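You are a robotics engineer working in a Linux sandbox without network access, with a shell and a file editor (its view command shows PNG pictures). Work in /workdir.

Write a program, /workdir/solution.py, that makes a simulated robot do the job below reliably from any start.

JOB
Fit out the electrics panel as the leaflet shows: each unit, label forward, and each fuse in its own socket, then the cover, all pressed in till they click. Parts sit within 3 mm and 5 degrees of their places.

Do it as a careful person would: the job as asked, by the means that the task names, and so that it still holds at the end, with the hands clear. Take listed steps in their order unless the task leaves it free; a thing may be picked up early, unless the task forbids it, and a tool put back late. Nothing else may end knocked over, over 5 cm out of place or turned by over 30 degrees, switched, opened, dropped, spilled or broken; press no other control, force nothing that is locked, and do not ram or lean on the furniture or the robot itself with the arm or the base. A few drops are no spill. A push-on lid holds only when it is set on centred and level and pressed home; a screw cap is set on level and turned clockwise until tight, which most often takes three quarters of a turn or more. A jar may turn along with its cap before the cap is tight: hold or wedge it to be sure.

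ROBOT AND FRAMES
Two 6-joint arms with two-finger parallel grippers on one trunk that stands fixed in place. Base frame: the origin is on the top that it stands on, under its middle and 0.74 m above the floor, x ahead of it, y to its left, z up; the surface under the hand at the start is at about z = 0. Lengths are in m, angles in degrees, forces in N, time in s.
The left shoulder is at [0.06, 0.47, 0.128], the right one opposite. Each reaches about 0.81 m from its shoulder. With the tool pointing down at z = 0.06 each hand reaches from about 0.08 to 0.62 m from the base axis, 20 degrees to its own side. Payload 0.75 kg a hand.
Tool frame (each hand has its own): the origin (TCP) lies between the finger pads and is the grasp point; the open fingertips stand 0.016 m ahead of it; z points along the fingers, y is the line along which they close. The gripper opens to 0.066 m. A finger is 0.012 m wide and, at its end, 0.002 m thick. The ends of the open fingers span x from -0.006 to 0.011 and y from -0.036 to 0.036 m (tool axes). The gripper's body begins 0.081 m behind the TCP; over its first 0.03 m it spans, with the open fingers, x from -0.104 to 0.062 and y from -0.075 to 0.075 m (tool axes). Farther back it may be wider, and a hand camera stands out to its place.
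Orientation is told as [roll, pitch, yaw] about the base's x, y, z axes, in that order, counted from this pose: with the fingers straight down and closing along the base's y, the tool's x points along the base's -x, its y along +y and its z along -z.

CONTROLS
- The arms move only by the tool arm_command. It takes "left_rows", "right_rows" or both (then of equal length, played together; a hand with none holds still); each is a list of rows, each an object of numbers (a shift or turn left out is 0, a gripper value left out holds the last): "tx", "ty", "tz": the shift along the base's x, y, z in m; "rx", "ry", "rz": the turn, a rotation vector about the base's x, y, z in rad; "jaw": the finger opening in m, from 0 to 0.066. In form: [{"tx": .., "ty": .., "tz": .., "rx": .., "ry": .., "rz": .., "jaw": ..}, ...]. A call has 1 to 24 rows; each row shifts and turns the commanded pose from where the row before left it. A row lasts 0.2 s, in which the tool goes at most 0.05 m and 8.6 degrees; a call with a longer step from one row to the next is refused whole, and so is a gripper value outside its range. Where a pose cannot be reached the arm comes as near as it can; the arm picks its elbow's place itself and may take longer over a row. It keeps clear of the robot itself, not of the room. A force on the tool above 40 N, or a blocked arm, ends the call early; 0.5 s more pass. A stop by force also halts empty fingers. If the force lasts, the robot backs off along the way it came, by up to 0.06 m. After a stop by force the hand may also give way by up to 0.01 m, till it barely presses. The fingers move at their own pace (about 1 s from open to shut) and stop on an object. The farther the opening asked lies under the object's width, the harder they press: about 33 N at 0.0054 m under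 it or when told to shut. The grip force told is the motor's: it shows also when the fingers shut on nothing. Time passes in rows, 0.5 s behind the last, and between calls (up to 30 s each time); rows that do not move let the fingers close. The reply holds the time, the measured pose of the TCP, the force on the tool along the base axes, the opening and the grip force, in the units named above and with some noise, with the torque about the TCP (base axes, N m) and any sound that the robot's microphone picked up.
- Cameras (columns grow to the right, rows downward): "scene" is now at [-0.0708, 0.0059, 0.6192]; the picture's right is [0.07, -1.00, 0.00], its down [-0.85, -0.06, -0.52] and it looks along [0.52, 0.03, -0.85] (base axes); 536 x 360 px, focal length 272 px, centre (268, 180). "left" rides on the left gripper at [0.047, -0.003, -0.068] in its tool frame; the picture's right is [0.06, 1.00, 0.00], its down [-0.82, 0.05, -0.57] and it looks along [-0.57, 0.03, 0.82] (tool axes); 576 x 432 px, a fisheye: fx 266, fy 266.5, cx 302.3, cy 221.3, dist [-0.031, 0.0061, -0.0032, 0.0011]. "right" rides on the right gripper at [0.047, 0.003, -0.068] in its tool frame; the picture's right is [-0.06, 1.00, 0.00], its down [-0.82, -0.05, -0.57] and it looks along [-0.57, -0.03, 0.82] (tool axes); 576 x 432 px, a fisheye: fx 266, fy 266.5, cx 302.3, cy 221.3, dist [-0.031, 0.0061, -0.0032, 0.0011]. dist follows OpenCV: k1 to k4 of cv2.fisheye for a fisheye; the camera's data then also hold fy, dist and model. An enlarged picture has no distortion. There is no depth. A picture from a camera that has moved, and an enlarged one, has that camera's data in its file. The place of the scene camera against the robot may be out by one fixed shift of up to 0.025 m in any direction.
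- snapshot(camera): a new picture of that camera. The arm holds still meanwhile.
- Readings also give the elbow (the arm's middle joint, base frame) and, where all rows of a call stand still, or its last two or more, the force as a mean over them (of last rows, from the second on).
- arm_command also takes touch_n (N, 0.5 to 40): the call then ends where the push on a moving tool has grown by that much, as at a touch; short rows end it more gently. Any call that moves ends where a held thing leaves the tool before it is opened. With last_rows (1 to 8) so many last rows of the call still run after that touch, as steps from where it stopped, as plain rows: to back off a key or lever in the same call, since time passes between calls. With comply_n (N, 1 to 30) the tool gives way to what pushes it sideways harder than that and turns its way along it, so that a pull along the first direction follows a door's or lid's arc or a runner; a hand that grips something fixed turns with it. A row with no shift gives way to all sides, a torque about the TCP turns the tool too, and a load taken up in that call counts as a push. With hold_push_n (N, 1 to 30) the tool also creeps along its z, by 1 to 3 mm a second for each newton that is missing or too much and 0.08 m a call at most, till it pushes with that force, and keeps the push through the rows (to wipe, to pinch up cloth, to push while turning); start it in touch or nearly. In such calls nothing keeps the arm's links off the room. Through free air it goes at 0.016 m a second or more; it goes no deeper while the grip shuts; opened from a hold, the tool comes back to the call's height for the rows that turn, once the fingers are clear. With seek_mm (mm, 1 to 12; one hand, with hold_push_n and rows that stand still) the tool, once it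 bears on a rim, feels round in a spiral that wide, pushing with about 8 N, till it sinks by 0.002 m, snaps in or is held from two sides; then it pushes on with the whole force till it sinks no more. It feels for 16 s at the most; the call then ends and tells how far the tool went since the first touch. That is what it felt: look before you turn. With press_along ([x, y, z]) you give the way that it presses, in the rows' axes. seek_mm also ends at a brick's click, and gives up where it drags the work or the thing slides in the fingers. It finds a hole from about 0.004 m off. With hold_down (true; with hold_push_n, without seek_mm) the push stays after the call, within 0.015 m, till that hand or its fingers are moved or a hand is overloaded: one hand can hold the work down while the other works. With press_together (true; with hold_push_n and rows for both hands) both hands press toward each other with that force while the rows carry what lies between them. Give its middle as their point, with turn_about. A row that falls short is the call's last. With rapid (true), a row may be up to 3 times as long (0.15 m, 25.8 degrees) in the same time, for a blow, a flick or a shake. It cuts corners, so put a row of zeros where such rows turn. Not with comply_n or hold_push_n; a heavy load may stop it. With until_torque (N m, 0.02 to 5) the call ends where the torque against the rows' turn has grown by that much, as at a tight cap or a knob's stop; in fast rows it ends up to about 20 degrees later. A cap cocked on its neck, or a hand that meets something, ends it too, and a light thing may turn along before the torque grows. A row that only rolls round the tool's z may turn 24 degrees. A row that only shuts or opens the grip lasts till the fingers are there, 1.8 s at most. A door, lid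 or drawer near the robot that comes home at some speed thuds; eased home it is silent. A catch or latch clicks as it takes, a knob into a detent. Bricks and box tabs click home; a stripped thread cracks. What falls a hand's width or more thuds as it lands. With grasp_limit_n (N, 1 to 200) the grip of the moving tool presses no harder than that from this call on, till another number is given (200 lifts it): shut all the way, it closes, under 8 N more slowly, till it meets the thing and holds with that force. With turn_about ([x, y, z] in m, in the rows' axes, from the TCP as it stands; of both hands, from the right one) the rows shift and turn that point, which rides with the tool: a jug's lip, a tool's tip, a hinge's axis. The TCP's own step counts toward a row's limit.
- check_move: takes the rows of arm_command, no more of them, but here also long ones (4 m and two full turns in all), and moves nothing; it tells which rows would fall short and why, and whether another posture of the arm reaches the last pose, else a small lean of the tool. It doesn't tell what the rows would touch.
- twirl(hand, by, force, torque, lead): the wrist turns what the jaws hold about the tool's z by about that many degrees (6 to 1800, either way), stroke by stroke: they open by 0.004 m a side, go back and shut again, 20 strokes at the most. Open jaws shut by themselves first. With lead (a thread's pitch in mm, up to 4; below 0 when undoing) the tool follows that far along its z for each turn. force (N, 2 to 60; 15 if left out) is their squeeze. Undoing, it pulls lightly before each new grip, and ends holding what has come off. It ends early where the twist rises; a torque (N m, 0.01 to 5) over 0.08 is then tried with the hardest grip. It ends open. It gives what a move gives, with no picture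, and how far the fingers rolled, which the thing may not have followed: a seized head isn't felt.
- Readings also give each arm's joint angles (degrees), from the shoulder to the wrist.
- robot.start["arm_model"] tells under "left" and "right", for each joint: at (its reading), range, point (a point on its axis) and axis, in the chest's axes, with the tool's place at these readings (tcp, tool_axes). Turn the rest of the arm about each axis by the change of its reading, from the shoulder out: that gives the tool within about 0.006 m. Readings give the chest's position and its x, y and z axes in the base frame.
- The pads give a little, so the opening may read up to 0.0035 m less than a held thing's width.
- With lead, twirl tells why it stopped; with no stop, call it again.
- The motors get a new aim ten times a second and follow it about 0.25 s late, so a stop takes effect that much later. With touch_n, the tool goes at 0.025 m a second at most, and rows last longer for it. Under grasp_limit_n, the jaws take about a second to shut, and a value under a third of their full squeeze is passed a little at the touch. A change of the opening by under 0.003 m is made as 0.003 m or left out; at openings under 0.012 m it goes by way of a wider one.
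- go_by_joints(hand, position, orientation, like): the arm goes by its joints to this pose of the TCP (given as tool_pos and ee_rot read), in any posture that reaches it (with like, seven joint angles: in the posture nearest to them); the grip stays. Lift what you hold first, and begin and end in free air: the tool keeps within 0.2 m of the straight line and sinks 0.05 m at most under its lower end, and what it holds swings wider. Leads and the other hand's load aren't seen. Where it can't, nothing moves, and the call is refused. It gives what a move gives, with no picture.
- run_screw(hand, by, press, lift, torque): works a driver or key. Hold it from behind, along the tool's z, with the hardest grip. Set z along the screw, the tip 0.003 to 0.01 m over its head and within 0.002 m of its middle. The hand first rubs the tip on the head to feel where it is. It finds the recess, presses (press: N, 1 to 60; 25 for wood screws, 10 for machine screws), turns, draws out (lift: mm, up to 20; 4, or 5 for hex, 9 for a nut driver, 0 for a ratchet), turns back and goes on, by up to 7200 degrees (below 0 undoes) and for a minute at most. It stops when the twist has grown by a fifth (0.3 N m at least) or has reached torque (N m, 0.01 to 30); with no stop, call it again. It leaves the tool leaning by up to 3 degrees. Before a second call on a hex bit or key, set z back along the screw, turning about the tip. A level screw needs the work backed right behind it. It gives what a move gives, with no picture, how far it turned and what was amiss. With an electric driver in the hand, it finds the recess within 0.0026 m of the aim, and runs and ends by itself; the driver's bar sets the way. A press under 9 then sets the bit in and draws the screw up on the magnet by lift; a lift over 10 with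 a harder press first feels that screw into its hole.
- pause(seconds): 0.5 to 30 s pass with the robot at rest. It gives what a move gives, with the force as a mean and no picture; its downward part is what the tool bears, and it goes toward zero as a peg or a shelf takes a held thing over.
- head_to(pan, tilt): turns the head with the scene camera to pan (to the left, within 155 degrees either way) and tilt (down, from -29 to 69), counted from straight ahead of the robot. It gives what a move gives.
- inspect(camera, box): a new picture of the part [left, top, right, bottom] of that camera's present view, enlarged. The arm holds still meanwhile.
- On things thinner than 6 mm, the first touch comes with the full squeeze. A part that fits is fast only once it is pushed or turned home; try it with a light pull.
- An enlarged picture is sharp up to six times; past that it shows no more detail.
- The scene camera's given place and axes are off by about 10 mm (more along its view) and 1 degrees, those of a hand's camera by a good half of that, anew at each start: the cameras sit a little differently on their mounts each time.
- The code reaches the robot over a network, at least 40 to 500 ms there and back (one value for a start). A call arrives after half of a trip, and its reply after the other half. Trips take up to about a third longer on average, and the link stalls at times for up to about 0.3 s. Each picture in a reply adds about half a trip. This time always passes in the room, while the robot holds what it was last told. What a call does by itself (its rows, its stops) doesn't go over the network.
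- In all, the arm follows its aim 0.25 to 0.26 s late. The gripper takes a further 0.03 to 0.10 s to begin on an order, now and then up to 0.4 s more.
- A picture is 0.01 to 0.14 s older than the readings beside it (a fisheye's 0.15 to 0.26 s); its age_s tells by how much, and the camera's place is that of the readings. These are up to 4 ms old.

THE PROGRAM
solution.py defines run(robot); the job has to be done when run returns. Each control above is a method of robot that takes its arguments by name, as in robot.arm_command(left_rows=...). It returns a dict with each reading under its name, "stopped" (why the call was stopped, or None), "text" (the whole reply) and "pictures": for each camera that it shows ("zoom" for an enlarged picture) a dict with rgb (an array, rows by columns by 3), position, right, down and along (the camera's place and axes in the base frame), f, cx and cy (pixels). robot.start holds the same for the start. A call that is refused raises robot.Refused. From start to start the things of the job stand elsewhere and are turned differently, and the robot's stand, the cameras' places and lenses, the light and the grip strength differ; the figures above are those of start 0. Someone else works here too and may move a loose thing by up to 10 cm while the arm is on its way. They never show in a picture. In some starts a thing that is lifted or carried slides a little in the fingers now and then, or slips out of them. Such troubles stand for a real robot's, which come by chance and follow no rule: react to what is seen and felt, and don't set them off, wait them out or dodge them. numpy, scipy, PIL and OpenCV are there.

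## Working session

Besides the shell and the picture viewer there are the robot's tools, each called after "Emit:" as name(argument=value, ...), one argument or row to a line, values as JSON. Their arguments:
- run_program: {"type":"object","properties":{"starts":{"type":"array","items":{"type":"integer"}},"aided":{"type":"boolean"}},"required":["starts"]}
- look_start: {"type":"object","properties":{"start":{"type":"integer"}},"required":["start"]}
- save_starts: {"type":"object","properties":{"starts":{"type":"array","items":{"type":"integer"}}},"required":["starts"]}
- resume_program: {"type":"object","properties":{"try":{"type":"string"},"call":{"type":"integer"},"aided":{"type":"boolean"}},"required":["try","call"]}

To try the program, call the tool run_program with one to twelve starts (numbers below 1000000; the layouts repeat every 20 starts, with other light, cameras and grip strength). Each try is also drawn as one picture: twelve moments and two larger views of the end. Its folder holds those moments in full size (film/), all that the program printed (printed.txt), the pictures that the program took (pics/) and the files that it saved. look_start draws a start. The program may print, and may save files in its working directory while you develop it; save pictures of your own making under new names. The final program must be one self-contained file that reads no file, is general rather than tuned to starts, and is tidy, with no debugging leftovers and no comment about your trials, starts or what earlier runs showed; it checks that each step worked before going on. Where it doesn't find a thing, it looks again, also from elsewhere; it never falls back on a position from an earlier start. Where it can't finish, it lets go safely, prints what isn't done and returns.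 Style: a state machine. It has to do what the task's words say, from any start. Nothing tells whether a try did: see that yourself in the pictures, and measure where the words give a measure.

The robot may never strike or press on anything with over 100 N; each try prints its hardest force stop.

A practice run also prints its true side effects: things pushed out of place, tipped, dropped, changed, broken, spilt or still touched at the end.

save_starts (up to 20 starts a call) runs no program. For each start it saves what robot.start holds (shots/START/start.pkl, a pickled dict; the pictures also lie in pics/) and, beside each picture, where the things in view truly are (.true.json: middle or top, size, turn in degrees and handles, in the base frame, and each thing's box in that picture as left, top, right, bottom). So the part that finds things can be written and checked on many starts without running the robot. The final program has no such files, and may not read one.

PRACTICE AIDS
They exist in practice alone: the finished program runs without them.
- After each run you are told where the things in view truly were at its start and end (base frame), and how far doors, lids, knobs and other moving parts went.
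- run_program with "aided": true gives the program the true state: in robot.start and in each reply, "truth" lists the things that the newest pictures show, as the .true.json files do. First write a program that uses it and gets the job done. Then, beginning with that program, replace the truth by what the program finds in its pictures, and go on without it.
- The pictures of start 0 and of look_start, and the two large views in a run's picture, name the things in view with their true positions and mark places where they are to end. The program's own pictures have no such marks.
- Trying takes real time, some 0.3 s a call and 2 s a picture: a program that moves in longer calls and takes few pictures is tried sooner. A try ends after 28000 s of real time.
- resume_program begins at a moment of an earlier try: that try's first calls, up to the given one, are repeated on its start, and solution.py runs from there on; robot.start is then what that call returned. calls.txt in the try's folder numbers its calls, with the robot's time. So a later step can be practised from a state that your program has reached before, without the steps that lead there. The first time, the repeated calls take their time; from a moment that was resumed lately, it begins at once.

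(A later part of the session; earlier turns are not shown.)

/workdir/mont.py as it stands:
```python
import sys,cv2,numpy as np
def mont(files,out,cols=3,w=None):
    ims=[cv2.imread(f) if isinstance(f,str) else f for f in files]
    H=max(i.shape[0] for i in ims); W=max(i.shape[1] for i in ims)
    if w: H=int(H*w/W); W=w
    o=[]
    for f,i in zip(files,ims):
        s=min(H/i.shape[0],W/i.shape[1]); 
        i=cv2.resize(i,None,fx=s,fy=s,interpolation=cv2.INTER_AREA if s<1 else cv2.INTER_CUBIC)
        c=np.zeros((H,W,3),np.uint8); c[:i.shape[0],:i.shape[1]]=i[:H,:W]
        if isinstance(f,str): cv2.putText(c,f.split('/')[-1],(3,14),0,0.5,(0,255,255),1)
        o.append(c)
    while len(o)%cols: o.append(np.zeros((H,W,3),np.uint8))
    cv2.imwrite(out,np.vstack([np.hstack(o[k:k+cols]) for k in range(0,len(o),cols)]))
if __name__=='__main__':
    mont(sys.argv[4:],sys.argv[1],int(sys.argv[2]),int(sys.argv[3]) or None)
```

View /workdir/tmp/m.png

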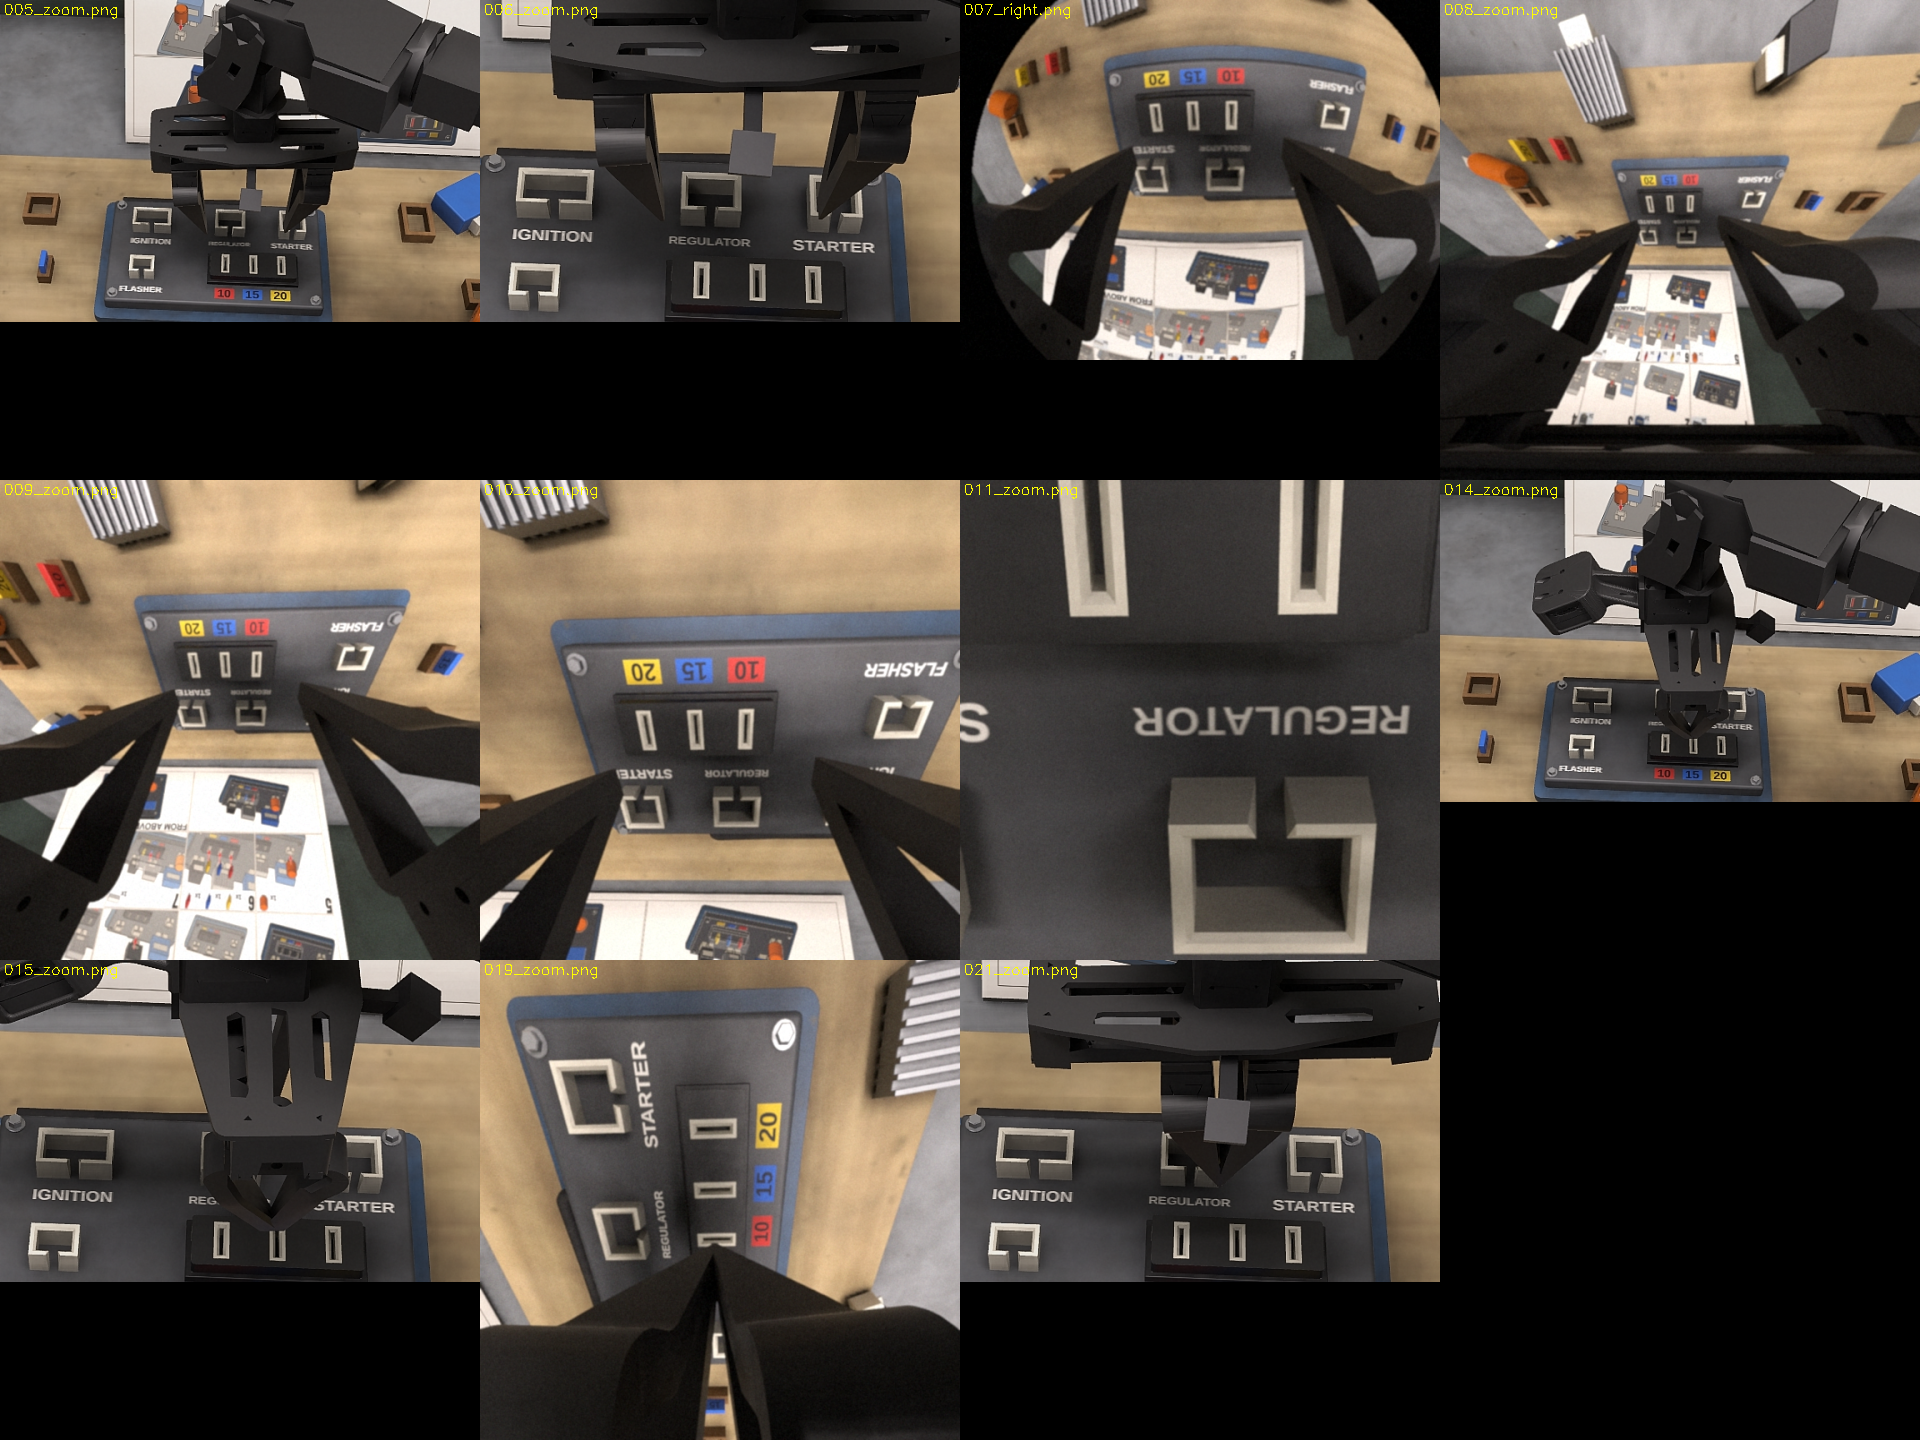

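```bash
cd /workdir; mkdir -p dev; cat > dev/lib0.py <<'EOF'
import numpy as np, time, os, json, pickle
from scipy.spatial.transform import Rotation as Rot
np.set_printoptions(precision=4,suppress=True,linewidth=160)
R0=np.diag([-1.,1,-1])
class Rig:
    def __init__(s,robot):
        s.robot=robot; s.r=robot.start; s.log=[]; s.t0=time.time()
    def call(s,name,**kw):
        r=getattr(s.robot,name)(**kw)
        if 'left_tool_pos' in r: s.r=r
        return r
    def pose(s,h):
        return np.array(s.r[h+'_tool_pos']),Rot.from_euler('xyz',s.r[h+'_ee_rot'],degrees=True)
    def go(s,h,p,e,jaw=None,step=0.03,still=2,**kw):
        p0,Ra=s.pose(h)
        p=np.array(p,float); R=Rot.from_euler('xyz',e,degrees=True) if not isinstance(e,Rot) else e
        d=p-p0; rv=(R*Ra.inv()).as_rotvec()
        n=int(max(np.linalg.norm(d)/step,np.linalg.norm(rv)/0.13))+1
        row=dict(zip(('tx','ty','tz','rx','ry','rz'),map(float,np.r_[d,rv]/n)))
        if jaw is not None: row['jaw']=jaw
        rows=[row]*n+[{}]*still
        while rows:
            r=s.call('arm_command',**{h+'_rows':rows[:24]},**kw); rows=rows[24:]
        s.show(h,f'go {p}')
        return r
    def show(s,h,tag=''):
        r=s.r
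        print(f"{r['time_s']:6.1f} {h[0]} {tag} -> {np.array(r[h+'_tool_pos'])*1000} {r[h+'_ee_rot']} F{r[h+'_contact_force']} w{r[h+'_gripper_width']} {r['stopped'] or ''} q{r[h+'_joint angles']}")
    def keep(s,pic,cam,tag):
        s.log.append(dict(cam=cam,tag=tag,pic=pic,r={k:v for k,v in s.r.items() if k not in('pictures','text')}))
    def zoom(s,cam,box,tag=''):
        z=s.robot.inspect(camera=cam,box=[float(b) for b in box])
        s.keep(z['pictures']['zoom'],cam,tag)
        return z['pictures']['zoom']
    def snap(s,cam,tag=''):
        z=s.robot.snapshot(camera=cam)
        s.keep(z['pictures'][cam],cam,tag)
        return z['pictures'][cam]
    def scene_zoom(s,c,p,half,tag=''):
        d=np.array(p)-c['position']
        u=c['cx']+c['f']*d@c['right']/(d@c['along']); v=c['cy']+c['f']*d@c['down']/(d@c['along'])
        return s.zoom('scene',[u-half,v-half*0.6716,u+half,v+half*0.6716],tag)
    def hand_zoom(s,h,p,half,tag=''):
        p0,R=s.pose(h); R=R.as_matrix()@R0
        sg=1 if h=='left' else -1
        C=np.array([[0.06*sg,1,0],[-0.82,0.05*sg,-0.57],[-0.57,0.03*sg,0.82]])
        d=C@(R.T@(np.array(p)-p0)-[0.047,-0.003*sg,-0.068])
        th=np.arctan2(np.hypot(d[0],d[1]),d[2]); td=th*(1-0.031*th**2+0.0061*th**4)
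        uv=np.array([302.3,221.3])+266*td*d[:2]/np.hypot(d[0],d[1])
        b=np.r_[uv-half,uv+half]
        b=np.clip(b,0,[576,432,576,432])
        return s.zoom(h,b,tag)
    def save(s):
        pickle.dump(s.log,open('log.pkl','wb')); print('wall',time.time()-s.t0)
EOF
cat > solution.py <<'EOF'
import sys; sys.path.insert(0,'/workdir/dev')
from lib0 import *
def run(robot):
    g=Rig(robot)
    h='left'
    g.go(h,[0.33,0.07,0.13],[0,0,0])
    for i in range(3):
        g.call('pause',seconds=1); g.show(h,'pause')
    for i in range(3):
        g.call('arm_command',left_rows=[{}]*2); g.show(h,'zero')
    for ax in ('tx','ty','tz'):
        for st in (0.001,-0.001):
            for i in range(5):
                g.call('arm_command',left_rows=[{ax:st}]+[{}]*1); g.show(h,f'{ax} {st}')
    for ax in ('tx','ty','tz'):
        for st in (0.01,-0.01):
            g.call('arm_command',left_rows=[{ax:st}]+[{}]*1); g.show(h,f'{ax} {st}')
            g.call('pause',seconds=1); g.show(h,'pause')
    for ax in ('rx','ry','rz'):
        for st in (0.01,0.01,0.01,-0.01,-0.01,-0.01):
            g.call('arm_command',left_rows=[{ax:st}]+[{}]*1); g.show(h,f'{ax} {st}')
    print(robot.check_move(left_rows=[{'tx':0.3}])['text'])
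    g.save()
EOF
```

```text
(no output)
```

Emit:
run_program(
  starts=[0],
  aided=true,
)

```text
start 0: the program ran to its end; ended at 99 s after 68 calls; force stops 0; side effects: none; picture: runs/004_start0/film.png
truly, at the start (base frame, m): ignition unit middle [0.422, -0.261, 0.026], turned 123.0 degrees; voltage regulator middle [0.215, -0.098, 0.026], turned 97.0 degrees; starter relay middle [0.207, 0.067, 0.028], turned -159.0 degrees; flasher relay middle [0.282, -0.262, 0.029], turned 155.0 degrees; red fuse middle [0.264, -0.16, 0.029], turned -90.0 degrees; blue fuse middle [0.329, 0.165, 0.029], turned -90.0 degrees; yellow fuse middle [0.264, -0.205, 0.029], turned -90.0 degrees; fuse cover middle [0.241, 0.252, 0.026], turned -76.0 degrees; electrics panel middle [0.345, 0.0, 0.034], turned -90.0 degrees; electrics board middle [0.344, 0.0, 0.014], turned -90.0 degrees; electrics leaflet middle [0.611, -0.107, 0.133], turned -90.0 degrees
truly, at the end (base frame, m): ignition unit middle [0.422, -0.261, 0.026], turned 123.0 degrees; voltage regulator middle [0.215, -0.098, 0.026], turned 97.0 degrees; starter relay middle [0.207, 0.067, 0.028], turned -159.0 degrees; flasher relay middle [0.282, -0.262, 0.029], turned 155.0 degrees; red fuse middle [0.264, -0.16, 0.029], turned -90.0 degrees; blue fuse middle [0.329, 0.165, 0.029], turned -90.0 degrees; yellow fuse middle [0.264, -0.205, 0.029], turned -90.0 degrees; fuse cover middle [0.241, 0.252, 0.026], turned -76.0 degrees; electrics panel middle [0.345, 0.0, 0.034], turned -90.0 degrees; electrics board middle [0.344, 0.0, 0.014], turned -90.0 degrees; electrics leaflet middle [0.611, -0.107, 0.133], turned -90.0 degrees
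9] w0.066  q[55.9, 24.7, 0.0, 72.8, 0.1, 81.9, 55.7]
  75.2 l rx 0.01 -> [327.5  74.  135.5] [0.0, -0.3, -0.2] F[-3.8, 7.1, -2.0] w0.066  q[56.0, 24.8, 0.0, 72.8, -0.2, 82.2, 55.8]
  76.5 l rx 0.01 -> [327.4  74.6 134.5] [0.7, -0.2, -0.2] F[-5.3, 9.1, -2.7] w0.066  q[56.1, 25.3, 0.0, 72.3, -0.5, 83.0, 55.9]
  77.8 l rx 0.01 -> [327.3  75.  134.7] [1.0, 0.0, -0.2] F[-5.7, 8.3, -2.9] w0.066  q[56.2, 25.4, 0.0, 72.1, -0.6, 83.4, 55.9]
  79.2 l rx -0.01 -> [327.3  74.6 134.7] [1.1, 0.0, -0.3] F[-4.1, 4.7, -1.4] w0.066  q[56.2, 25.6, 0.0, 71.8, -0.6, 83.6, 56.0]
  80.6 l rx -0.01 -> [327.9  72.1 134.6] [0.4, -0.2, -0.3] F[3.2, -5.1, 1.5] w0.066  q[56.2, 25.6, 0.0, 71.8, -0.3, 82.9, 55.9]
  82.0 l rx -0.01 -> [328.1  71.8 131.8] [0.2, -0.1, -0.3] F[3.0, -5.2, 3.7] w0.066  q[56.1, 25.6, 0.0, 72.3, -0.2, 82.2, 55.8]
  83.4 l ry 0.01 -> [328.2  72.2 131.3] [-0.1, 0.4, -0.3] F[2.8, -4.3, 2.2] w0.066  q[55.8, 25.6, 0.0, 72.4, 0.5, 82.1, 55.4]
  84.8 l ry 0.01 -> [327.5  72.6 130.9] [-0.2, 0.9, -0.1] F[-1.3, 1.1, 0.6] w0.066  q[55.7, 25.6, 0.0, 72.5, 0.9, 82.3, 55.4]
  86.2 l ry 0.01 -> [327.4  74.5 131.6] [-0.1, 1.6, -0.1] F[-5.4, 7.5, -3.0] w0.066  q[55.4, 25.6, 0.0, 72.4, 1.4, 82.9, 55.0]
  87.6 l ry -0.01 -> [328.4  75.  131.8] [0.0, 1.4, -0.1] F[-2.3, 3.1, -0.1] w0.066  q[55.3, 25.6, 0.0, 72.3, 1.2, 82.9, 55.0]
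  89.0 l ry -0.01 -> [329.1  73.6 129.9] [-0.1, 0.8, -0.1] F[-0.5, 1.8, -0.4] w0.066  q[55.5, 25.6, 0.0, 72.7, 0.8, 82.1, 55.3]
  90.3 l ry -0.01 -> [328.9  73.5 129.6] [0.2, 0.2, -0.1] F[4.3, -5.5, 2.2] w0.066  q[55.8, 25.6, 0.0, 72.8, 0.1, 82.0, 55.6]
  91.6 l rz 0.01 -> [328.9  73.2 128.8] [0.1, 0.1, 0.2] F[3.9, -5.5, 1.9] w0.066  q[55.8, 25.6, 0.0, 72.9, 0.1, 81.7, 56.0]
  93.0 l rz 0.01 -> [328.6  73.  128.7] [0.0, 0.3, 0.7] F[4.2, -5.1, 1.7] w0.066  q[55.8, 25.6, 0.0, 73.0, 0.3, 81.6, 56.4]
  94.5 l rz 0.01 -> [329.1  73.6 128.6] [0.1, 0.1, 1.4] F[-1.2, 4.0, -0.9] w0.066  q[55.8, 25.6, 0.0, 73.0, 0.1, 81.7, 57.1]
  95.9 l rz -0.01 -> [328.8  73.1 128.7] [0.0, 0.2, 1.2] F[3.0, -5.5, 2.4] w0.066  q[55.8, 25.6, 0.0, 73.0, 0.2, 81.6, 56.9]
  97.2 l rz -0.01 -> [329.3  74.1 128.8] [0.2, 0.1, 0.7] F[-2.0, 3.5, -1.8] w0.066  q[55.8, 25.5, 0.0, 73.0, 0.0, 81.7, 56.5]
  98.6 l rz -0.01 -> [328.9  73.4 128.7] [0.1, 0.2, 0.2] F[3.5, -4.9, 1.8] w0.066  q[55.8, 25.5, 0.0, 73.0, 0.2, 81.7, 55.9]
left hand would fall short: row 1 (row 1: the arm is stretched; short by 0.154 m and 0.0 degrees; no clear posture reaches the last pose from here)
wall 52.55803298950195
```

```bash
cd /workdir; d=$(ls -d runs/*|tail -1); cat $d/printed.txt | sed 's/ w0.066 //'
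```

```text
   2.2 l go [0.33 0.07 0.13] -> [329.2  71.9 122.5] [0.8, 0.5, -0.1] F[4.5, -7.9, 1.2] q[55.9, 26.6, 0.0, 72.5, 0.0, 81.9, 55.7]
   4.2 l pause -> [329.2  72.1 122.6] [0.7, 0.5, -0.1] F[4.4, -6.2, -0.2] q[55.9, 26.6, 0.0, 72.5, 0.0, 81.8, 55.7]
   6.1 l pause -> [329.2  72.3 122.7] [0.7, 0.5, -0.1] F[4.3, -5.5, 0.5] q[55.9, 26.5, 0.0, 72.6, 0.0, 81.8, 55.7]
   8.1 l pause -> [329.2  72.4 122.9] [0.7, 0.5, -0.1] F[2.2, -4.2, -0.1] q[55.9, 26.5, 0.0, 72.6, 0.0, 81.8, 55.7]
   9.5 l zero -> [329.3  72.4 122.8] [0.7, 0.5, -0.1] F[3.2, -5.5, 0.2] q[55.9, 26.4, 0.0, 72.7, 0.1, 81.8, 55.7]
  10.9 l zero -> [329.3  72.5 123. ] [0.7, 0.5, -0.1] F[2.3, -4.3, 0.0] q[55.9, 26.4, 0.0, 72.7, 0.1, 81.7, 55.7]
  12.3 l zero -> [329.3  72.5 123.1] [0.6, 0.5, -0.1] F[3.2, -4.4, -0.6] q[55.9, 26.4, 0.0, 72.7, 0.1, 81.7, 55.7]
  13.7 l tx 0.001 -> [329.6  72.7 123.3] [0.6, 0.4, -0.1] F[2.3, -3.3, 0.7] q[55.8, 26.3, 0.0, 72.7, 0.1, 81.7, 55.6]
  15.1 l tx 0.001 -> [329.7  72.9 123.7] [0.6, 0.4, -0.1] F[0.5, -0.7, -1.3] q[55.8, 26.3, 0.0, 72.7, 0.1, 81.7, 55.6]
  16.4 l tx 0.001 -> [330.4  73.1 124.1] [0.5, 0.4, -0.1] F[-2.0, 2.9, -1.9] q[55.7, 26.3, 0.0, 72.7, 0.1, 81.7, 55.5]
  17.8 l tx 0.001 -> [331.   73.3 124.7] [0.5, 0.4, -0.1] F[-2.0, 3.2, -3.0] q[55.6, 26.3, 0.0, 72.6, 0.1, 81.7, 55.5]
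  19.1 l tx 0.001 -> [332.   73.6 124.9] [0.4, 0.3, -0.1] F[-2.0, 2.6, -2.2] q[55.5, 26.3, 0.0, 72.5, 0.1, 81.8, 55.4]
  20.5 l tx -0.001 -> [332.2  73.5 125.3] [0.4, 0.3, -0.1] F[-2.0, 2.9, -2.7] q[55.5, 26.3, 0.0, 72.5, 0.1, 81.8, 55.4]
  21.9 l tx -0.001 -> [332.1  73.2 125.7] [0.3, 0.3, -0.1] F[1.6, -0.3, -0.8] q[55.5, 26.2, 0.0, 72.5, 0.1, 81.8, 55.4]
  23.3 l tx -0.001 -> [332.1  73.2 125.9] [0.3, 0.3, -0.1] F[1.2, -1.3, 1.3] q[55.5, 26.2, 0.0, 72.5, 0.1, 81.8, 55.4]
  24.8 l tx -0.001 -> [332.   73.3 125.9] [0.3, 0.3, -0.1] F[3.9, -5.4, -0.1] q[55.5, 26.2, 0.0, 72.5, 0.1, 81.8, 55.4]
  26.2 l tx -0.001 -> [330.7  73.2 125.4] [0.4, 0.3, -0.1] F[5.1, -7.6, 2.2] q[55.7, 26.2, 0.0, 72.6, 0.1, 81.8, 55.5]
  27.6 l ty 0.001 -> [330.5  73.3 125.3] [0.4, 0.4, -0.2] F[4.7, -6.6, 0.9] q[55.7, 26.1, 0.0, 72.7, 0.1, 81.7, 55.5]
  28.9 l ty 0.001 -> [329.4  75.  122.6] [0.8, 0.6, -0.2] F[5.7, -8.6, 2.0] q[55.7, 26.1, 0.0, 73.3, 0.1, 81.6, 55.5]
  30.2 l ty 0.001 -> [328.8  76.  121.1] [0.9, 0.7, -0.1] F[6.3, -10.0, 0.8] q[55.7, 26.1, 0.0, 73.7, 0.1, 81.4, 55.5]
  31.6 l ty 0.001 -> [328.7  76.2 121.1] [0.9, 0.7, -0.1] F[6.3, -7.9, 0.9] q[55.7, 26.0, 0.0, 73.7, 0.1, 81.4, 55.5]
  33.1 l ty 0.001 -> [328.3  76.8 121.2] [0.9, 0.7, -0.1] F[6.8, -9.8, 1.4] q[55.7, 25.9, 0.0, 73.9, 0.1, 81.3, 55.5]
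  34.5 l ty -0.001 -> [328.3  77.  121.3] [0.9, 0.7, -0.1] F[4.5, -7.2, 1.0] q[55.6, 25.8, 0.0, 74.0, 0.1, 81.3, 55.5]
  35.9 l ty -0.001 -> [328.3  76.9 121.6] [0.8, 0.6, -0.1] F[0.7, -0.4, -2.8] q[55.6, 25.8, 0.0, 74.0, 0.1, 81.3, 55.5]
  37.2 l ty -0.001 -> [328.5  76.7 122.4] [0.8, 0.6, -0.1] F[0.4, 0.1, -2.5] q[55.7, 25.8, 0.0, 73.9, 0.1, 81.3, 55.5]
  38.6 l ty -0.001 -> [329.1  75.3 124.5] [0.5, 0.4, -0.1] F[-2.9, 4.2, -3.7] q[55.7, 25.7, 0.0, 73.5, 0.1, 81.4, 55.5]
  39.9 l ty -0.001 -> [329.3  74.3 125.5] [0.3, 0.3, -0.2] F[-2.7, 5.7, -2.5] q[55.7, 25.7, 0.0, 73.3, 0.1, 81.4, 55.5]
  41.3 l tz 0.001 -> [329.   74.2 126. ] [0.3, 0.3, -0.1] F[-3.0, 4.3, -2.8] q[55.8, 25.7, 0.0, 73.2, 0.1, 81.5, 55.6]
  42.7 l tz 0.001 -> [328.9  74.  126.8] [0.3, 0.3, -0.2] F[-2.9, 4.8, -3.2] q[55.8, 25.7, 0.0, 73.1, 0.1, 81.6, 55.6]
  44.0 l tz 0.001 -> [328.9  73.9 127.8] [0.4, 0.3, -0.2] F[-2.7, 5.3, -3.3] q[55.8, 25.7, 0.0, 72.9, 0.1, 81.9, 55.6]
  45.4 l tz 0.001 -> [328.9  73.8 128.3] [0.3, 0.3, -0.2] F[0.3, 1.5, -1.9] q[55.8, 25.7, 0.0, 72.9, 0.1, 81.9, 55.6]
  46.8 l tz 0.001 -> [328.5  74.6 129. ] [0.5, 0.4, -0.2] F[-3.8, 4.3, -3.5] q[55.8, 25.7, 0.0, 72.7, 0.1, 82.3, 55.6]
  48.3 l tz -0.001 -> [328.6  74.4 129.5] [0.4, 0.4, -0.2] F[-0.8, 0.3, 0.0] q[55.8, 25.7, 0.0, 72.7, 0.1, 82.3, 55.6]
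  49.6 l tz -0.001 -> [328.9  73.9 129.6] [0.4, 0.3, -0.2] F[2.2, -2.9, 0.9] q[55.8, 25.6, 0.0, 72.7, 0.1, 82.2, 55.6]
  51.0 l tz -0.001 -> [329.1  73.6 129.6] [0.3, 0.3, -0.2] F[2.2, -3.5, 1.3] q[55.8, 25.6, 0.0, 72.7, 0.1, 82.1, 55.6]
  52.4 l tz -0.001 -> [328.9  73.8 128.8] [0.2, 0.2, -0.2] F[4.0, -6.8, 2.5] q[55.8, 25.6, 0.0, 72.9, 0.1, 81.8, 55.6]
  53.7 l tz -0.001 -> [328.8  73.7 127.7] [0.2, 0.2, -0.2] F[4.6, -5.9, 2.4] q[55.8, 25.6, 0.0, 73.1, 0.1, 81.6, 55.6]
  55.0 l tx 0.01 -> [336.7  74.6 133.4] [-0.5, -0.3, 0.0] F[-5.8, 8.0, -3.8] q[55.0, 25.6, 0.0, 71.9, 0.1, 81.9, 54.9]
  57.0 l pause -> [337.5  73.6 133.7] [-0.5, -0.3, 0.0] F[-5.3, 8.2, -2.2] q[55.0, 25.8, 0.0, 71.7, 0.1, 82.0, 54.9]
  58.4 l tx -0.01 -> [330.3  73.4 128.4] [0.2, 0.2, -0.1] F[4.1, -5.9, 2.3] q[55.7, 25.8, 0.0, 72.7, 0.1, 81.8, 55.5]
  60.4 l pause -> [330.1  73.6 128.2] [0.2, 0.2, -0.2] F[4.0, -4.5, 2.1] q[55.7, 25.7, 0.0, 72.8, 0.1, 81.7, 55.5]
  61.7 l ty 0.01 -> [327.9  83.  120.5] [0.8, 0.7, -0.1] F[5.9, -9.8, 1.0] q[55.3, 24.7, 0.0, 75.9, 0.1, 80.4, 55.1]
  63.6 l pause -> [327.9  83.3 120.5] [0.8, 0.7, -0.1] F[3.7, -8.0, 1.6] q[55.3, 24.7, 0.0, 76.0, 0.1, 80.4, 55.1]
  65.1 l ty -0.01 -> [328.6  76.9 129.9] [-0.2, 0.0, -0.1] F[-3.3, 6.8, -4.0] q[55.6, 24.6, 0.0, 74.3, 0.1, 81.0, 55.4]
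  67.1 l pause -> [328.7  76.5 130.4] [-0.2, -0.1, -0.1] F[-3.5, 5.9, -2.8] q[55.6, 24.7, 0.0, 74.1, 0.1, 81.0, 55.4]
  68.5 l tz 0.01 -> [328.3  75.3 139. ] [-0.1, 0.0, -0.1] F[-4.6, 6.9, -3.2] q[55.7, 24.7, 0.0, 72.4, 0.1, 82.9, 55.5]
  70.4 l pause -> [328.4  74.8 140. ] [-0.2, 0.0, -0.2] F[-4.5, 5.0, -2.5] q[55.8, 24.7, 0.0, 72.2, 0.1, 83.0, 55.5]
  71.8 l tz -0.01 -> [328.5  72.8 137.5] [-0.6, -0.3, -0.1] F[2.8, -2.8, 2.4] q[55.9, 24.7, 0.0, 72.7, 0.1, 81.9, 55.7]
  73.7 l pause -> [328.2  73.2 136.9] [-0.6, -0.3, -0.2] F[1.7, -3.0, 2.9] q[55.9, 24.7, 0.0, 72.8, 0.1, 81.9, 55.7]
  75.2 l rx 0.01 -> [327.5  74.  135.5] [0.0, -0.3, -0.2] F[-3.8, 7.1, -2.0] q[56.0, 24.8, 0.0, 72.8, -0.2, 82.2, 55.8]
  76.5 l rx 0.01 -> [327.4  74.6 134.5] [0.7, -0.2, -0.2] F[-5.3, 9.1, -2.7] q[56.1, 25.3, 0.0, 72.3, -0.5, 83.0, 55.9]
  77.8 l rx 0.01 -> [327.3  75.  134.7] [1.0, 0.0, -0.2] F[-5.7, 8.3, -2.9] q[56.2, 25.4, 0.0, 72.1, -0.6, 83.4, 55.9]
  79.2 l rx -0.01 -> [327.3  74.6 134.7] [1.1, 0.0, -0.3] F[-4.1, 4.7, -1.4] q[56.2, 25.6, 0.0, 71.8, -0.6, 83.6, 56.0]
  80.6 l rx -0.01 -> [327.9  72.1 134.6] [0.4, -0.2, -0.3] F[3.2, -5.1, 1.5] q[56.2, 25.6, 0.0, 71.8, -0.3, 82.9, 55.9]
  82.0 l rx -0.01 -> [328.1  71.8 131.8] [0.2, -0.1, -0.3] F[3.0, -5.2, 3.7] q[56.1, 25.6, 0.0, 72.3, -0.2, 82.2, 55.8]
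  83.4 l ry 0.01 -> [328.2  72.2 131.3] [-0.1, 0.4, -0.3] F[2.8, -4.3, 2.2] q[55.8, 25.6, 0.0, 72.4, 0.5, 82.1, 55.4]
  84.8 l ry 0.01 -> [327.5  72.6 130.9] [-0.2, 0.9, -0.1] F[-1.3, 1.1, 0.6] q[55.7, 25.6, 0.0, 72.5, 0.9, 82.3, 55.4]
  86.2 l ry 0.01 -> [327.4  74.5 131.6] [-0.1, 1.6, -0.1] F[-5.4, 7.5, -3.0] q[55.4, 25.6, 0.0, 72.4, 1.4, 82.9, 55.0]
  87.6 l ry -0.01 -> [328.4  75.  131.8] [0.0, 1.4, -0.1] F[-2.3, 3.1, -0.1] q[55.3, 25.6, 0.0, 72.3, 1.2, 82.9, 55.0]
  89.0 l ry -0.01 -> [329.1  73.6 129.9] [-0.1, 0.8, -0.1] F[-0.5, 1.8, -0.4] q[55.5, 25.6, 0.0, 72.7, 0.8, 82.1, 55.3]
  90.3 l ry -0.01 -> [328.9  73.5 129.6] [0.2, 0.2, -0.1] F[4.3, -5.5, 2.2] q[55.8, 25.6, 0.0, 72.8, 0.1, 82.0, 55.6]
  91.6 l rz 0.01 -> [328.9  73.2 128.8] [0.1, 0.1, 0.2] F[3.9, -5.5, 1.9] q[55.8, 25.6, 0.0, 72.9, 0.1, 81.7, 56.0]
  93.0 l rz 0.01 -> [328.6  73.  128.7] [0.0, 0.3, 0.7] F[4.2, -5.1, 1.7] q[55.8, 25.6, 0.0, 73.0, 0.3, 81.6, 56.4]
  94.5 l rz 0.01 -> [329.1  73.6 128.6] [0.1, 0.1, 1.4] F[-1.2, 4.0, -0.9] q[55.8, 25.6, 0.0, 73.0, 0.1, 81.7, 57.1]
  95.9 l rz -0.01 -> [328.8  73.1 128.7] [0.0, 0.2, 1.2] F[3.0, -5.5, 2.4] q[55.8, 25.6, 0.0, 73.0, 0.2, 81.6, 56.9]
  97.2 l rz -0.01 -> [329.3  74.1 128.8] [0.2, 0.1, 0.7] F[-2.0, 3.5, -1.8] q[55.8, 25.5, 0.0, 73.0, 0.0, 81.7, 56.5]
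  98.6 l rz -0.01 -> [328.9  73.4 128.7] [0.1, 0.2, 0.2] F[3.5, -4.9, 1.8] q[55.8, 25.5, 0.0, 73.0, 0.2, 81.7, 55.9]
left hand would fall short: row 1 (row 1: the arm is stretched; short by 0.154 m and 0.0 degrees; no clear posture reaches the last pose from here)
wall 52.55803298950195
```

```bash
cd /workdir; cat >> dev/lib0.py <<'EOF'

class Rig2(Rig):
    def __init__(s,robot):
        super().__init__(robot); s.cmd={h:s.pose(h) for h in ('left','right')}
    def go(s,h,p,e,jaw=None,step=0.04,still=2,**kw):
        p0,Ra=s.cmd[h]
        p=np.array(p,float); R=Rot.from_euler('xyz',e,degrees=True) if not isinstance(e,Rot) else e
        d=p-p0; rv=(R*Ra.inv()).as_rotvec()
        n=int(max(np.linalg.norm(d)/step,np.linalg.norm(rv)/0.14))+1
        row=dict(zip(('tx','ty','tz','rx','ry','rz'),map(float,np.r_[d,rv]/n)))
        if jaw is not None: row['jaw']=jaw
        rows=[row]*n+[{}]*still
        while rows:
            r=s.call('arm_command',**{h+'_rows':rows[:24]},**kw); rows=rows[24:]
        s.cmd[h]=(p,R)
        s.show(h,f'go {p}')
        return r
    def keep(s,pic,cam,tag):
        super().keep(pic,cam,tag); s.log[-1]['cmd']={h:(p,R.as_matrix()@R0) for h,(p,R) in s.cmd.items()}; s.log[-1]['truth0']=s.robot.start.get('truth')
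EOF
cat > solution.py <<'EOF'
import sys; sys.path.insert(0,'/workdir/dev')
from lib0 import *
def run(robot):
    g=Rig2(robot); print(time.ctime())
    T={t['name']:t for t in robot.start['truth']}
    X=T['electrics panel']['centre'][0]
    g.go('left',[0.3,0.33,0.22],[0,0,0]); g.go('right',[0.3,-0.33,0.22],[0,0,0])
    c=g.snap('scene')
    g.scene_zoom(c,[X,0,0.03],140,'board')
    g.scene_zoom(c,[X,0,0.03],54,'panel')
    for h,sg in (('left',1),('right',-1)):
        for (dx,y,z,r,p,yaw) in [(0,0.05,0.18,0,0,0),(0.0,0.05,0.13,0,25,0),(-0.03,0.05,0.13,0,-15,0),(0.0,0.0,0.13,0,20,-90),(0,0.05,0.13,0,0,-90),(0,0.0,0.13,0,-20,-90),(0.0,0.08,0.13,0,0,-170),(0.03,0.05,0.13,0,15,-170),(0.0,0.05,0.14,0,0,-90),(0.0,0.05,0.14,0,0,0),(0.0,0.05,0.14,0,0,80),(0,0.05,0.14,0,0,0),(0,0.16,0.14,0,0,0),(0,0.2,0.14,0,0,-90),(-0.1,0.2,0.14,0,0,-60)]:
            g.go(h,[X+dx,y*sg,z],[r,p,yaw*sg])
            g.zoom(h,[122,0,482,360],'wide')
            if y<0.1 and z<0.135: g.hand_zoom(h,[X+0.01,0.05*sg,0.045],80,'near')
            if y>0.1: g.hand_zoom(h,[X+dx,y*sg,0.02],90,'near')
        g.go(h,[0.3,0.33*sg,0.22],[0,0,0])
    g.save(); print(time.ctime())
EOF
```

```text
(no output)
```

Emit:
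run_program(
  starts=[0,2],
  aided=true,
)

```text
start 0: the program ran to its end; ended at 131 s after 87 calls; force stops 0; side effects: none; picture: runs/005_start0/film.png
truly, at the start (base frame, m): ignition unit middle [0.422, -0.261, 0.026], turned 123.0 degrees; voltage regulator middle [0.215, -0.098, 0.026], turned 97.0 degrees; starter relay middle [0.207, 0.067, 0.028], turned -159.0 degrees; flasher relay middle [0.282, -0.262, 0.029], turned 155.0 degrees; red fuse middle [0.264, -0.16, 0.029], turned -90.0 degrees; blue fuse middle [0.329, 0.165, 0.029], turned -90.0 degrees; yellow fuse middle [0.264, -0.205, 0.029], turned -90.0 degrees; fuse cover middle [0.241, 0.252, 0.026], turned -76.0 degrees; electrics panel middle [0.345, 0.0, 0.034], turned -90.0 degrees; electrics board middle [0.344, 0.0, 0.014], turned -90.0 degrees; electrics leaflet middle [0.611, -0.107, 0.133], turned -90.0 degrees
truly, at the end (base frame, m): ignition unit middle [0.422, -0.261, 0.026], turned 123.0 degrees; voltage regulator middle [0.215, -0.098, 0.026], turned 97.0 degrees; starter relay middle [0.207, 0.067, 0.028], turned -159.0 degrees; flasher relay middle [0.282, -0.262, 0.029], turned 155.0 degrees; red fuse middle [0.264, -0.16, 0.029], turned -90.0 degrees; blue fuse middle [0.329, 0.165, 0.029], turned -90.0 degrees; yellow fuse middle [0.264, -0.205, 0.029], turned -90.0 degrees; fuse cover middle [0.241, 0.252, 0.026], turned -76.0 degrees; electrics panel middle [0.345, 0.0, 0.034], turned -90.0 degrees; electrics board middle [0.344, 0.0, 0.014], turned -90.0 degrees; electrics leaflet middle [0.611, -0.107, 0.133], turned -90.0 degrees
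-2.3, -6.2, 22.6] F[-0.4, -0.3, -4.9] w0.066  q[31.7, -21.9, 0.0, 114.0, -3.7, 82.5, 54.5]
  72.5 r go [ 0.345 -0.05   0.18 ] -> [342.4 -52.2 176.5] [-0.1, 0.0, 0.1] F[-7.0, -10.0, -4.1] w0.066  q[55.9, 30.9, 0.0, 55.0, 0.0, 94.2, 55.8]
  75.3 r go [ 0.345 -0.05   0.13 ] -> [342.8 -51.7 128.9] [-0.6, 24.7, -0.2] F[-9.8, -10.9, -4.1] w0.066  q[48.9, 46.2, 0.0, 40.4, 19.2, 109.6, 52.8]
  79.0 r go [ 0.315 -0.05   0.13 ] -> [313.5 -52.1 112.1] [-2.1, -14.4, 0.8] F[4.7, 9.5, 0.3] w0.066  q[64.3, 24.7, 0.0, 78.8, -14.4, 72.5, 67.7]
  83.4 r go [ 0.345 -0.     0.13 ] -> [335.6 -13.5 127. ] [-4.7, 12.5, 68.2] F[-3.1, -5.5, -0.3] w0.066  q[61.2, 58.3, 0.0, 14.9, -7.0, 118.5, -10.3]
  86.9 r go [ 0.345 -0.05   0.13 ] -> [336.2 -65.1 112.1] [3.2, -4.4, 68.3] F[6.2, 9.7, 0.6] w0.066  q[54.0, 25.8, 0.0, 75.9, 4.3, 74.9, -15.5]
  90.2 r go [ 0.345 -0.     0.13 ] -> [336.6 -15.7 111.1] [11.3, -22.7, 65.9] F[5.8, 8.7, 0.3] w0.066  q[52.7, 24.1, 0.0, 82.5, 19.7, 55.3, -24.2]
  95.1 r go [ 0.345 -0.08   0.13 ] -> [335.4 -95.2 126.6] [3.6, -7.3, 148.0] F[-2.0, -2.5, -0.2] w0.066  q[50.8, 25.7, 0.0, 73.5, 6.8, 85.3, -98.3]
  98.1 r go [ 0.375 -0.05   0.13 ] -> [365.9 -68.5 128.7] [-1.7, 6.7, 148.6] F[-5.3, -8.3, -1.5] w0.066  q[55.3, 29.4, 0.0, 67.0, -6.7, 81.6, -92.5]
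 103.1 r go [ 0.345 -0.05   0.14 ] -> [336.9 -64.3 121.6] [2.8, -4.2, 68.6] F[6.5, 9.4, 0.5] w0.066  q[54.2, 25.7, 0.0, 74.3, 3.9, 76.7, -15.4]
 107.5 r go [ 0.345 -0.05   0.14 ] -> [335.2 -65.1 138.3] [1.9, -6.6, -21.2] F[-4.9, -7.5, -2.1] w0.066  q[58.3, 25.0, 0.0, 72.3, -6.2, 79.7, 80.3]
 111.6 r go [ 0.345 -0.05   0.14 ] -> [334.7 -64.9 138.3] [2.5, -7.8, -101.1] F[-6.0, -10.2, -3.1] w0.066  q[57.9, 32.6, 0.0, 59.9, -5.1, 93.9, 158.8]
 115.6 r go [ 0.345 -0.05   0.14 ] -> [336.6 -63.3 121.4] [-0.2, -6.5, -21.7] F[5.3, 10.0, 0.7] w0.066  q[58.3, 27.6, 0.0, 71.3, -6.4, 80.2, 81.0]
 118.4 r go [ 0.345 -0.16   0.14 ] -> [ 333.1 -171.9  130.7] [0.3, -6.2, -21.7] F[5.4, 6.9, 0.6] w0.066  q[50.4, 9.5, 0.0, 96.9, -6.1, 71.5, 73.8]
 123.4 r go [ 0.345 -0.2    0.14 ] -> [ 336.9 -212.4  130.2] [3.3, -5.3, 68.2] F[4.9, 4.8, -0.8] w0.066  q[40.1, 4.3, 0.0, 103.9, 5.8, 68.8, -30.2]
 126.9 r go [ 0.245 -0.2    0.14 ] -> [ 237.3 -214.4  133.5] [2.1, -5.3, 38.4] F[4.3, 6.1, 0.7] w0.066  q[54.9, -9.5, 0.0, 119.3, 0.6, 64.6, 16.2]
 131.1 r go [ 0.3  -0.33  0.22] -> [ 291.4 -342.6  212.9] [1.2, -5.8, -21.2] F[1.1, 0.4, -4.8] w0.066  q[31.8, -20.8, 0.0, 114.3, -3.9, 82.1, 53.2]
wall 114.62522840499878
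Thu Dec 24 15:47:19 2026

start 2: the program ran to its end; ended at 118 s after 87 calls; force stops 0; side effects: none; picture: runs/005_start2/film.png
truly, at the start (base frame, m): ignition unit middle [0.172, -0.153, 0.026], turned -92.0 degrees; voltage regulator middle [0.356, 0.313, 0.021], turned 1.0 degrees; starter relay middle [0.333, 0.226, 0.028], turned 97.0 degrees; flasher relay middle [0.376, -0.289, 0.029], turned 14.0 degrees; red fuse middle [0.214, -0.16, 0.029], turned -90.0 degrees; blue fuse middle [0.279, 0.165, 0.029], turned -90.0 degrees; yellow fuse middle [0.214, -0.205, 0.029], turned -90.0 degrees; fuse cover middle [0.149, 0.148, 0.025], turned 170.0 degrees; electrics panel middle [0.295, 0.0, 0.034], turned -90.0 degrees; electrics board middle [0.294, 0.0, 0.014], turned -90.0 degrees; electrics leaflet middle [0.564, 0.0, 0.133], turned -90.0 degrees
truly, at the end (base frame, m): ignition unit middle [0.172, -0.153, 0.026], turned -92.0 degrees; voltage regulator middle [0.356, 0.313, 0.021], turned 1.0 degrees; starter relay middle [0.333, 0.226, 0.028], turned 97.0 degrees; flasher relay middle [0.376, -0.289, 0.029], turned 14.0 degrees; red fuse middle [0.214, -0.16, 0.029], turned -90.0 degrees; blue fuse middle [0.279, 0.165, 0.029], turned -90.0 degrees; yellow fuse middle [0.214, -0.205, 0.029], turned -90.0 degrees; fuse cover middle [0.149, 0.148, 0.025], turned 170.0 degrees; electrics panel middle [0.295, 0.0, 0.034], turned -90.0 degrees; electrics board middle [0.294, 0.0, 0.014], turned -90.0 degrees; electrics leaflet middle [0.564, 0.0, 0.133], turned -90.0 degrees
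2] [-0.6, -1.9, 7.5] F[-0.5, 0.2, -4.8] w0.066  q[29.7, -18.1, 0.0, 110.2, -0.6, 86.1, 37.2]
  64.7 r go [ 0.295 -0.05   0.18 ] -> [293.3 -53.1 181.4] [0.0, -0.3, 0.0] F[-4.2, -9.1, -3.3] w0.066  q[60.9, 24.2, 0.0, 65.0, -0.2, 90.6, 60.8]
  67.2 r go [ 0.295 -0.05   0.13 ] -> [293.8 -51.7 129.9] [-0.2, 24.5, -0.6] F[-6.8, -10.1, -2.8] w0.066  q[52.9, 36.2, 0.0, 58.2, 19.7, 100.3, 54.4]
  70.4 r go [ 0.265 -0.05   0.13 ] -> [265.3 -50.9 116.1] [-1.5, -14.7, 0.6] F[3.7, 9.6, 0.5] w0.066  q[69.9, 20.7, 0.0, 84.4, -15.0, 71.7, 73.8]
  74.7 r go [ 0.295 -0.     0.13 ] -> [293.8  -4.3 127.6] [-1.2, 16.7, 82.1] F[-2.9, -7.5, -3.2] w0.066  q[65.6, 58.1, 0.0, 15.8, -6.9, 121.6, -19.6]
  77.8 r go [ 0.295 -0.05   0.13 ] -> [291.7 -56.8 114.9] [2.3, -0.7, 82.4] F[5.5, 9.6, 0.7] w0.066  q[59.7, 25.0, 0.0, 76.6, 2.4, 78.7, -23.2]
  80.6 r go [ 0.295 -0.     0.13 ] -> [291.5  -7.  112. ] [5.3, -20.2, 81.2] F[5.4, 9.0, -0.9] w0.066  q[58.6, 22.8, 0.0, 83.2, 14.9, 58.1, -29.7]
  85.0 r go [ 0.295 -0.08   0.13 ] -> [293.1 -85.9 118.9] [3.3, -3.8, 161.6] F[4.7, 6.3, -0.7] w0.066  q[57.5, 22.6, 0.0, 79.7, 2.8, 81.8, -104.8]
  87.8 r go [ 0.325 -0.05   0.13 ] -> [320.4 -58.9 130.6] [0.2, 11.5, 162.4] F[-1.1, -3.7, 0.8] w0.066  q[62.3, 25.4, 0.0, 73.6, -11.6, 79.4, -98.1]
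  92.3 r go [ 0.295 -0.05   0.14 ] -> [291.9 -56.1 124.6] [2.3, -0.5, 82.7] F[4.9, 9.7, 1.0] w0.066  q[59.8, 24.9, 0.0, 74.9, 2.3, 80.7, -23.3]
  96.4 r go [ 0.295 -0.05   0.14 ] -> [291.6 -59.1 124.9] [-1.0, -2.1, -7.7] F[-0.1, -0.8, -3.3] w0.066  q[61.6, 24.1, 0.0, 76.0, -2.3, 80.0, 69.6]
 100.1 r go [ 0.295 -0.05   0.14 ] -> [290.8 -58.3 139.7] [0.9, -3.8, -87.3] F[-2.7, -5.3, -0.1] w0.066  q[61.9, 25.7, 0.0, 70.7, -2.7, 86.4, 149.4]
 103.8 r go [ 0.295 -0.05   0.14 ] -> [291.6 -56.2 125.1] [-1.2, -2.0, -7.7] F[5.2, 10.7, 1.1] w0.066  q[61.7, 24.8, 0.0, 74.9, -2.3, 80.7, 69.7]
 106.0 r go [ 0.295 -0.16   0.14 ] -> [ 290.7 -165.6  131.9] [-0.7, -1.9, -7.6] F[4.3, 7.0, 0.6] w0.066  q[53.9, 6.6, 0.0, 100.3, -2.1, 72.8, 62.0]
 110.7 r go [ 0.295 -0.2    0.14 ] -> [ 291.9 -205.2  134.7] [2.0, -1.7, 82.2] F[4.8, 5.7, -0.7] w0.066  q[47.4, 1.2, 0.0, 106.7, 2.7, 71.9, -35.7]
 113.6 r go [ 0.195 -0.2    0.14 ] -> [ 192.5 -208.1  137.6] [1.1, -1.5, 52.4] F[4.0, 6.3, 0.7] w0.066  q[62.6, -10.5, 0.0, 119.3, 0.9, 69.6, 9.8]
 117.4 r go [ 0.3  -0.33  0.22] -> [ 293.7 -335.5  214.9] [0.3, -1.9, -7.0] F[-0.8, -0.4, -3.8] w0.066  q[30.6, -17.9, 0.0, 111.2, -0.9, 85.1, 37.7]
wall 106.30826091766357
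Thu Dec 24 15:47:13 2026
```

```bash
cd /workdir; for d in $(ls -d runs/*|tail -2); do echo $d; head -1 $d/printed.txt; tail -2 $d/printed.txt; done; d=$(ls -d runs/*|tail -2|head -1); python3 mont.py tmp/m.png 6 320 $(ls $d/pics/*zoom.png | head -26|tail -24)
```

```text
runs/005_start0
Thu Dec 24 15:45:24 2026
wall 114.62522840499878
Thu Dec 24 15:47:19 2026
runs/005_start2
Thu Dec 24 15:45:27 2026
wall 106.30826091766357
Thu Dec 24 15:47:13 2026
```

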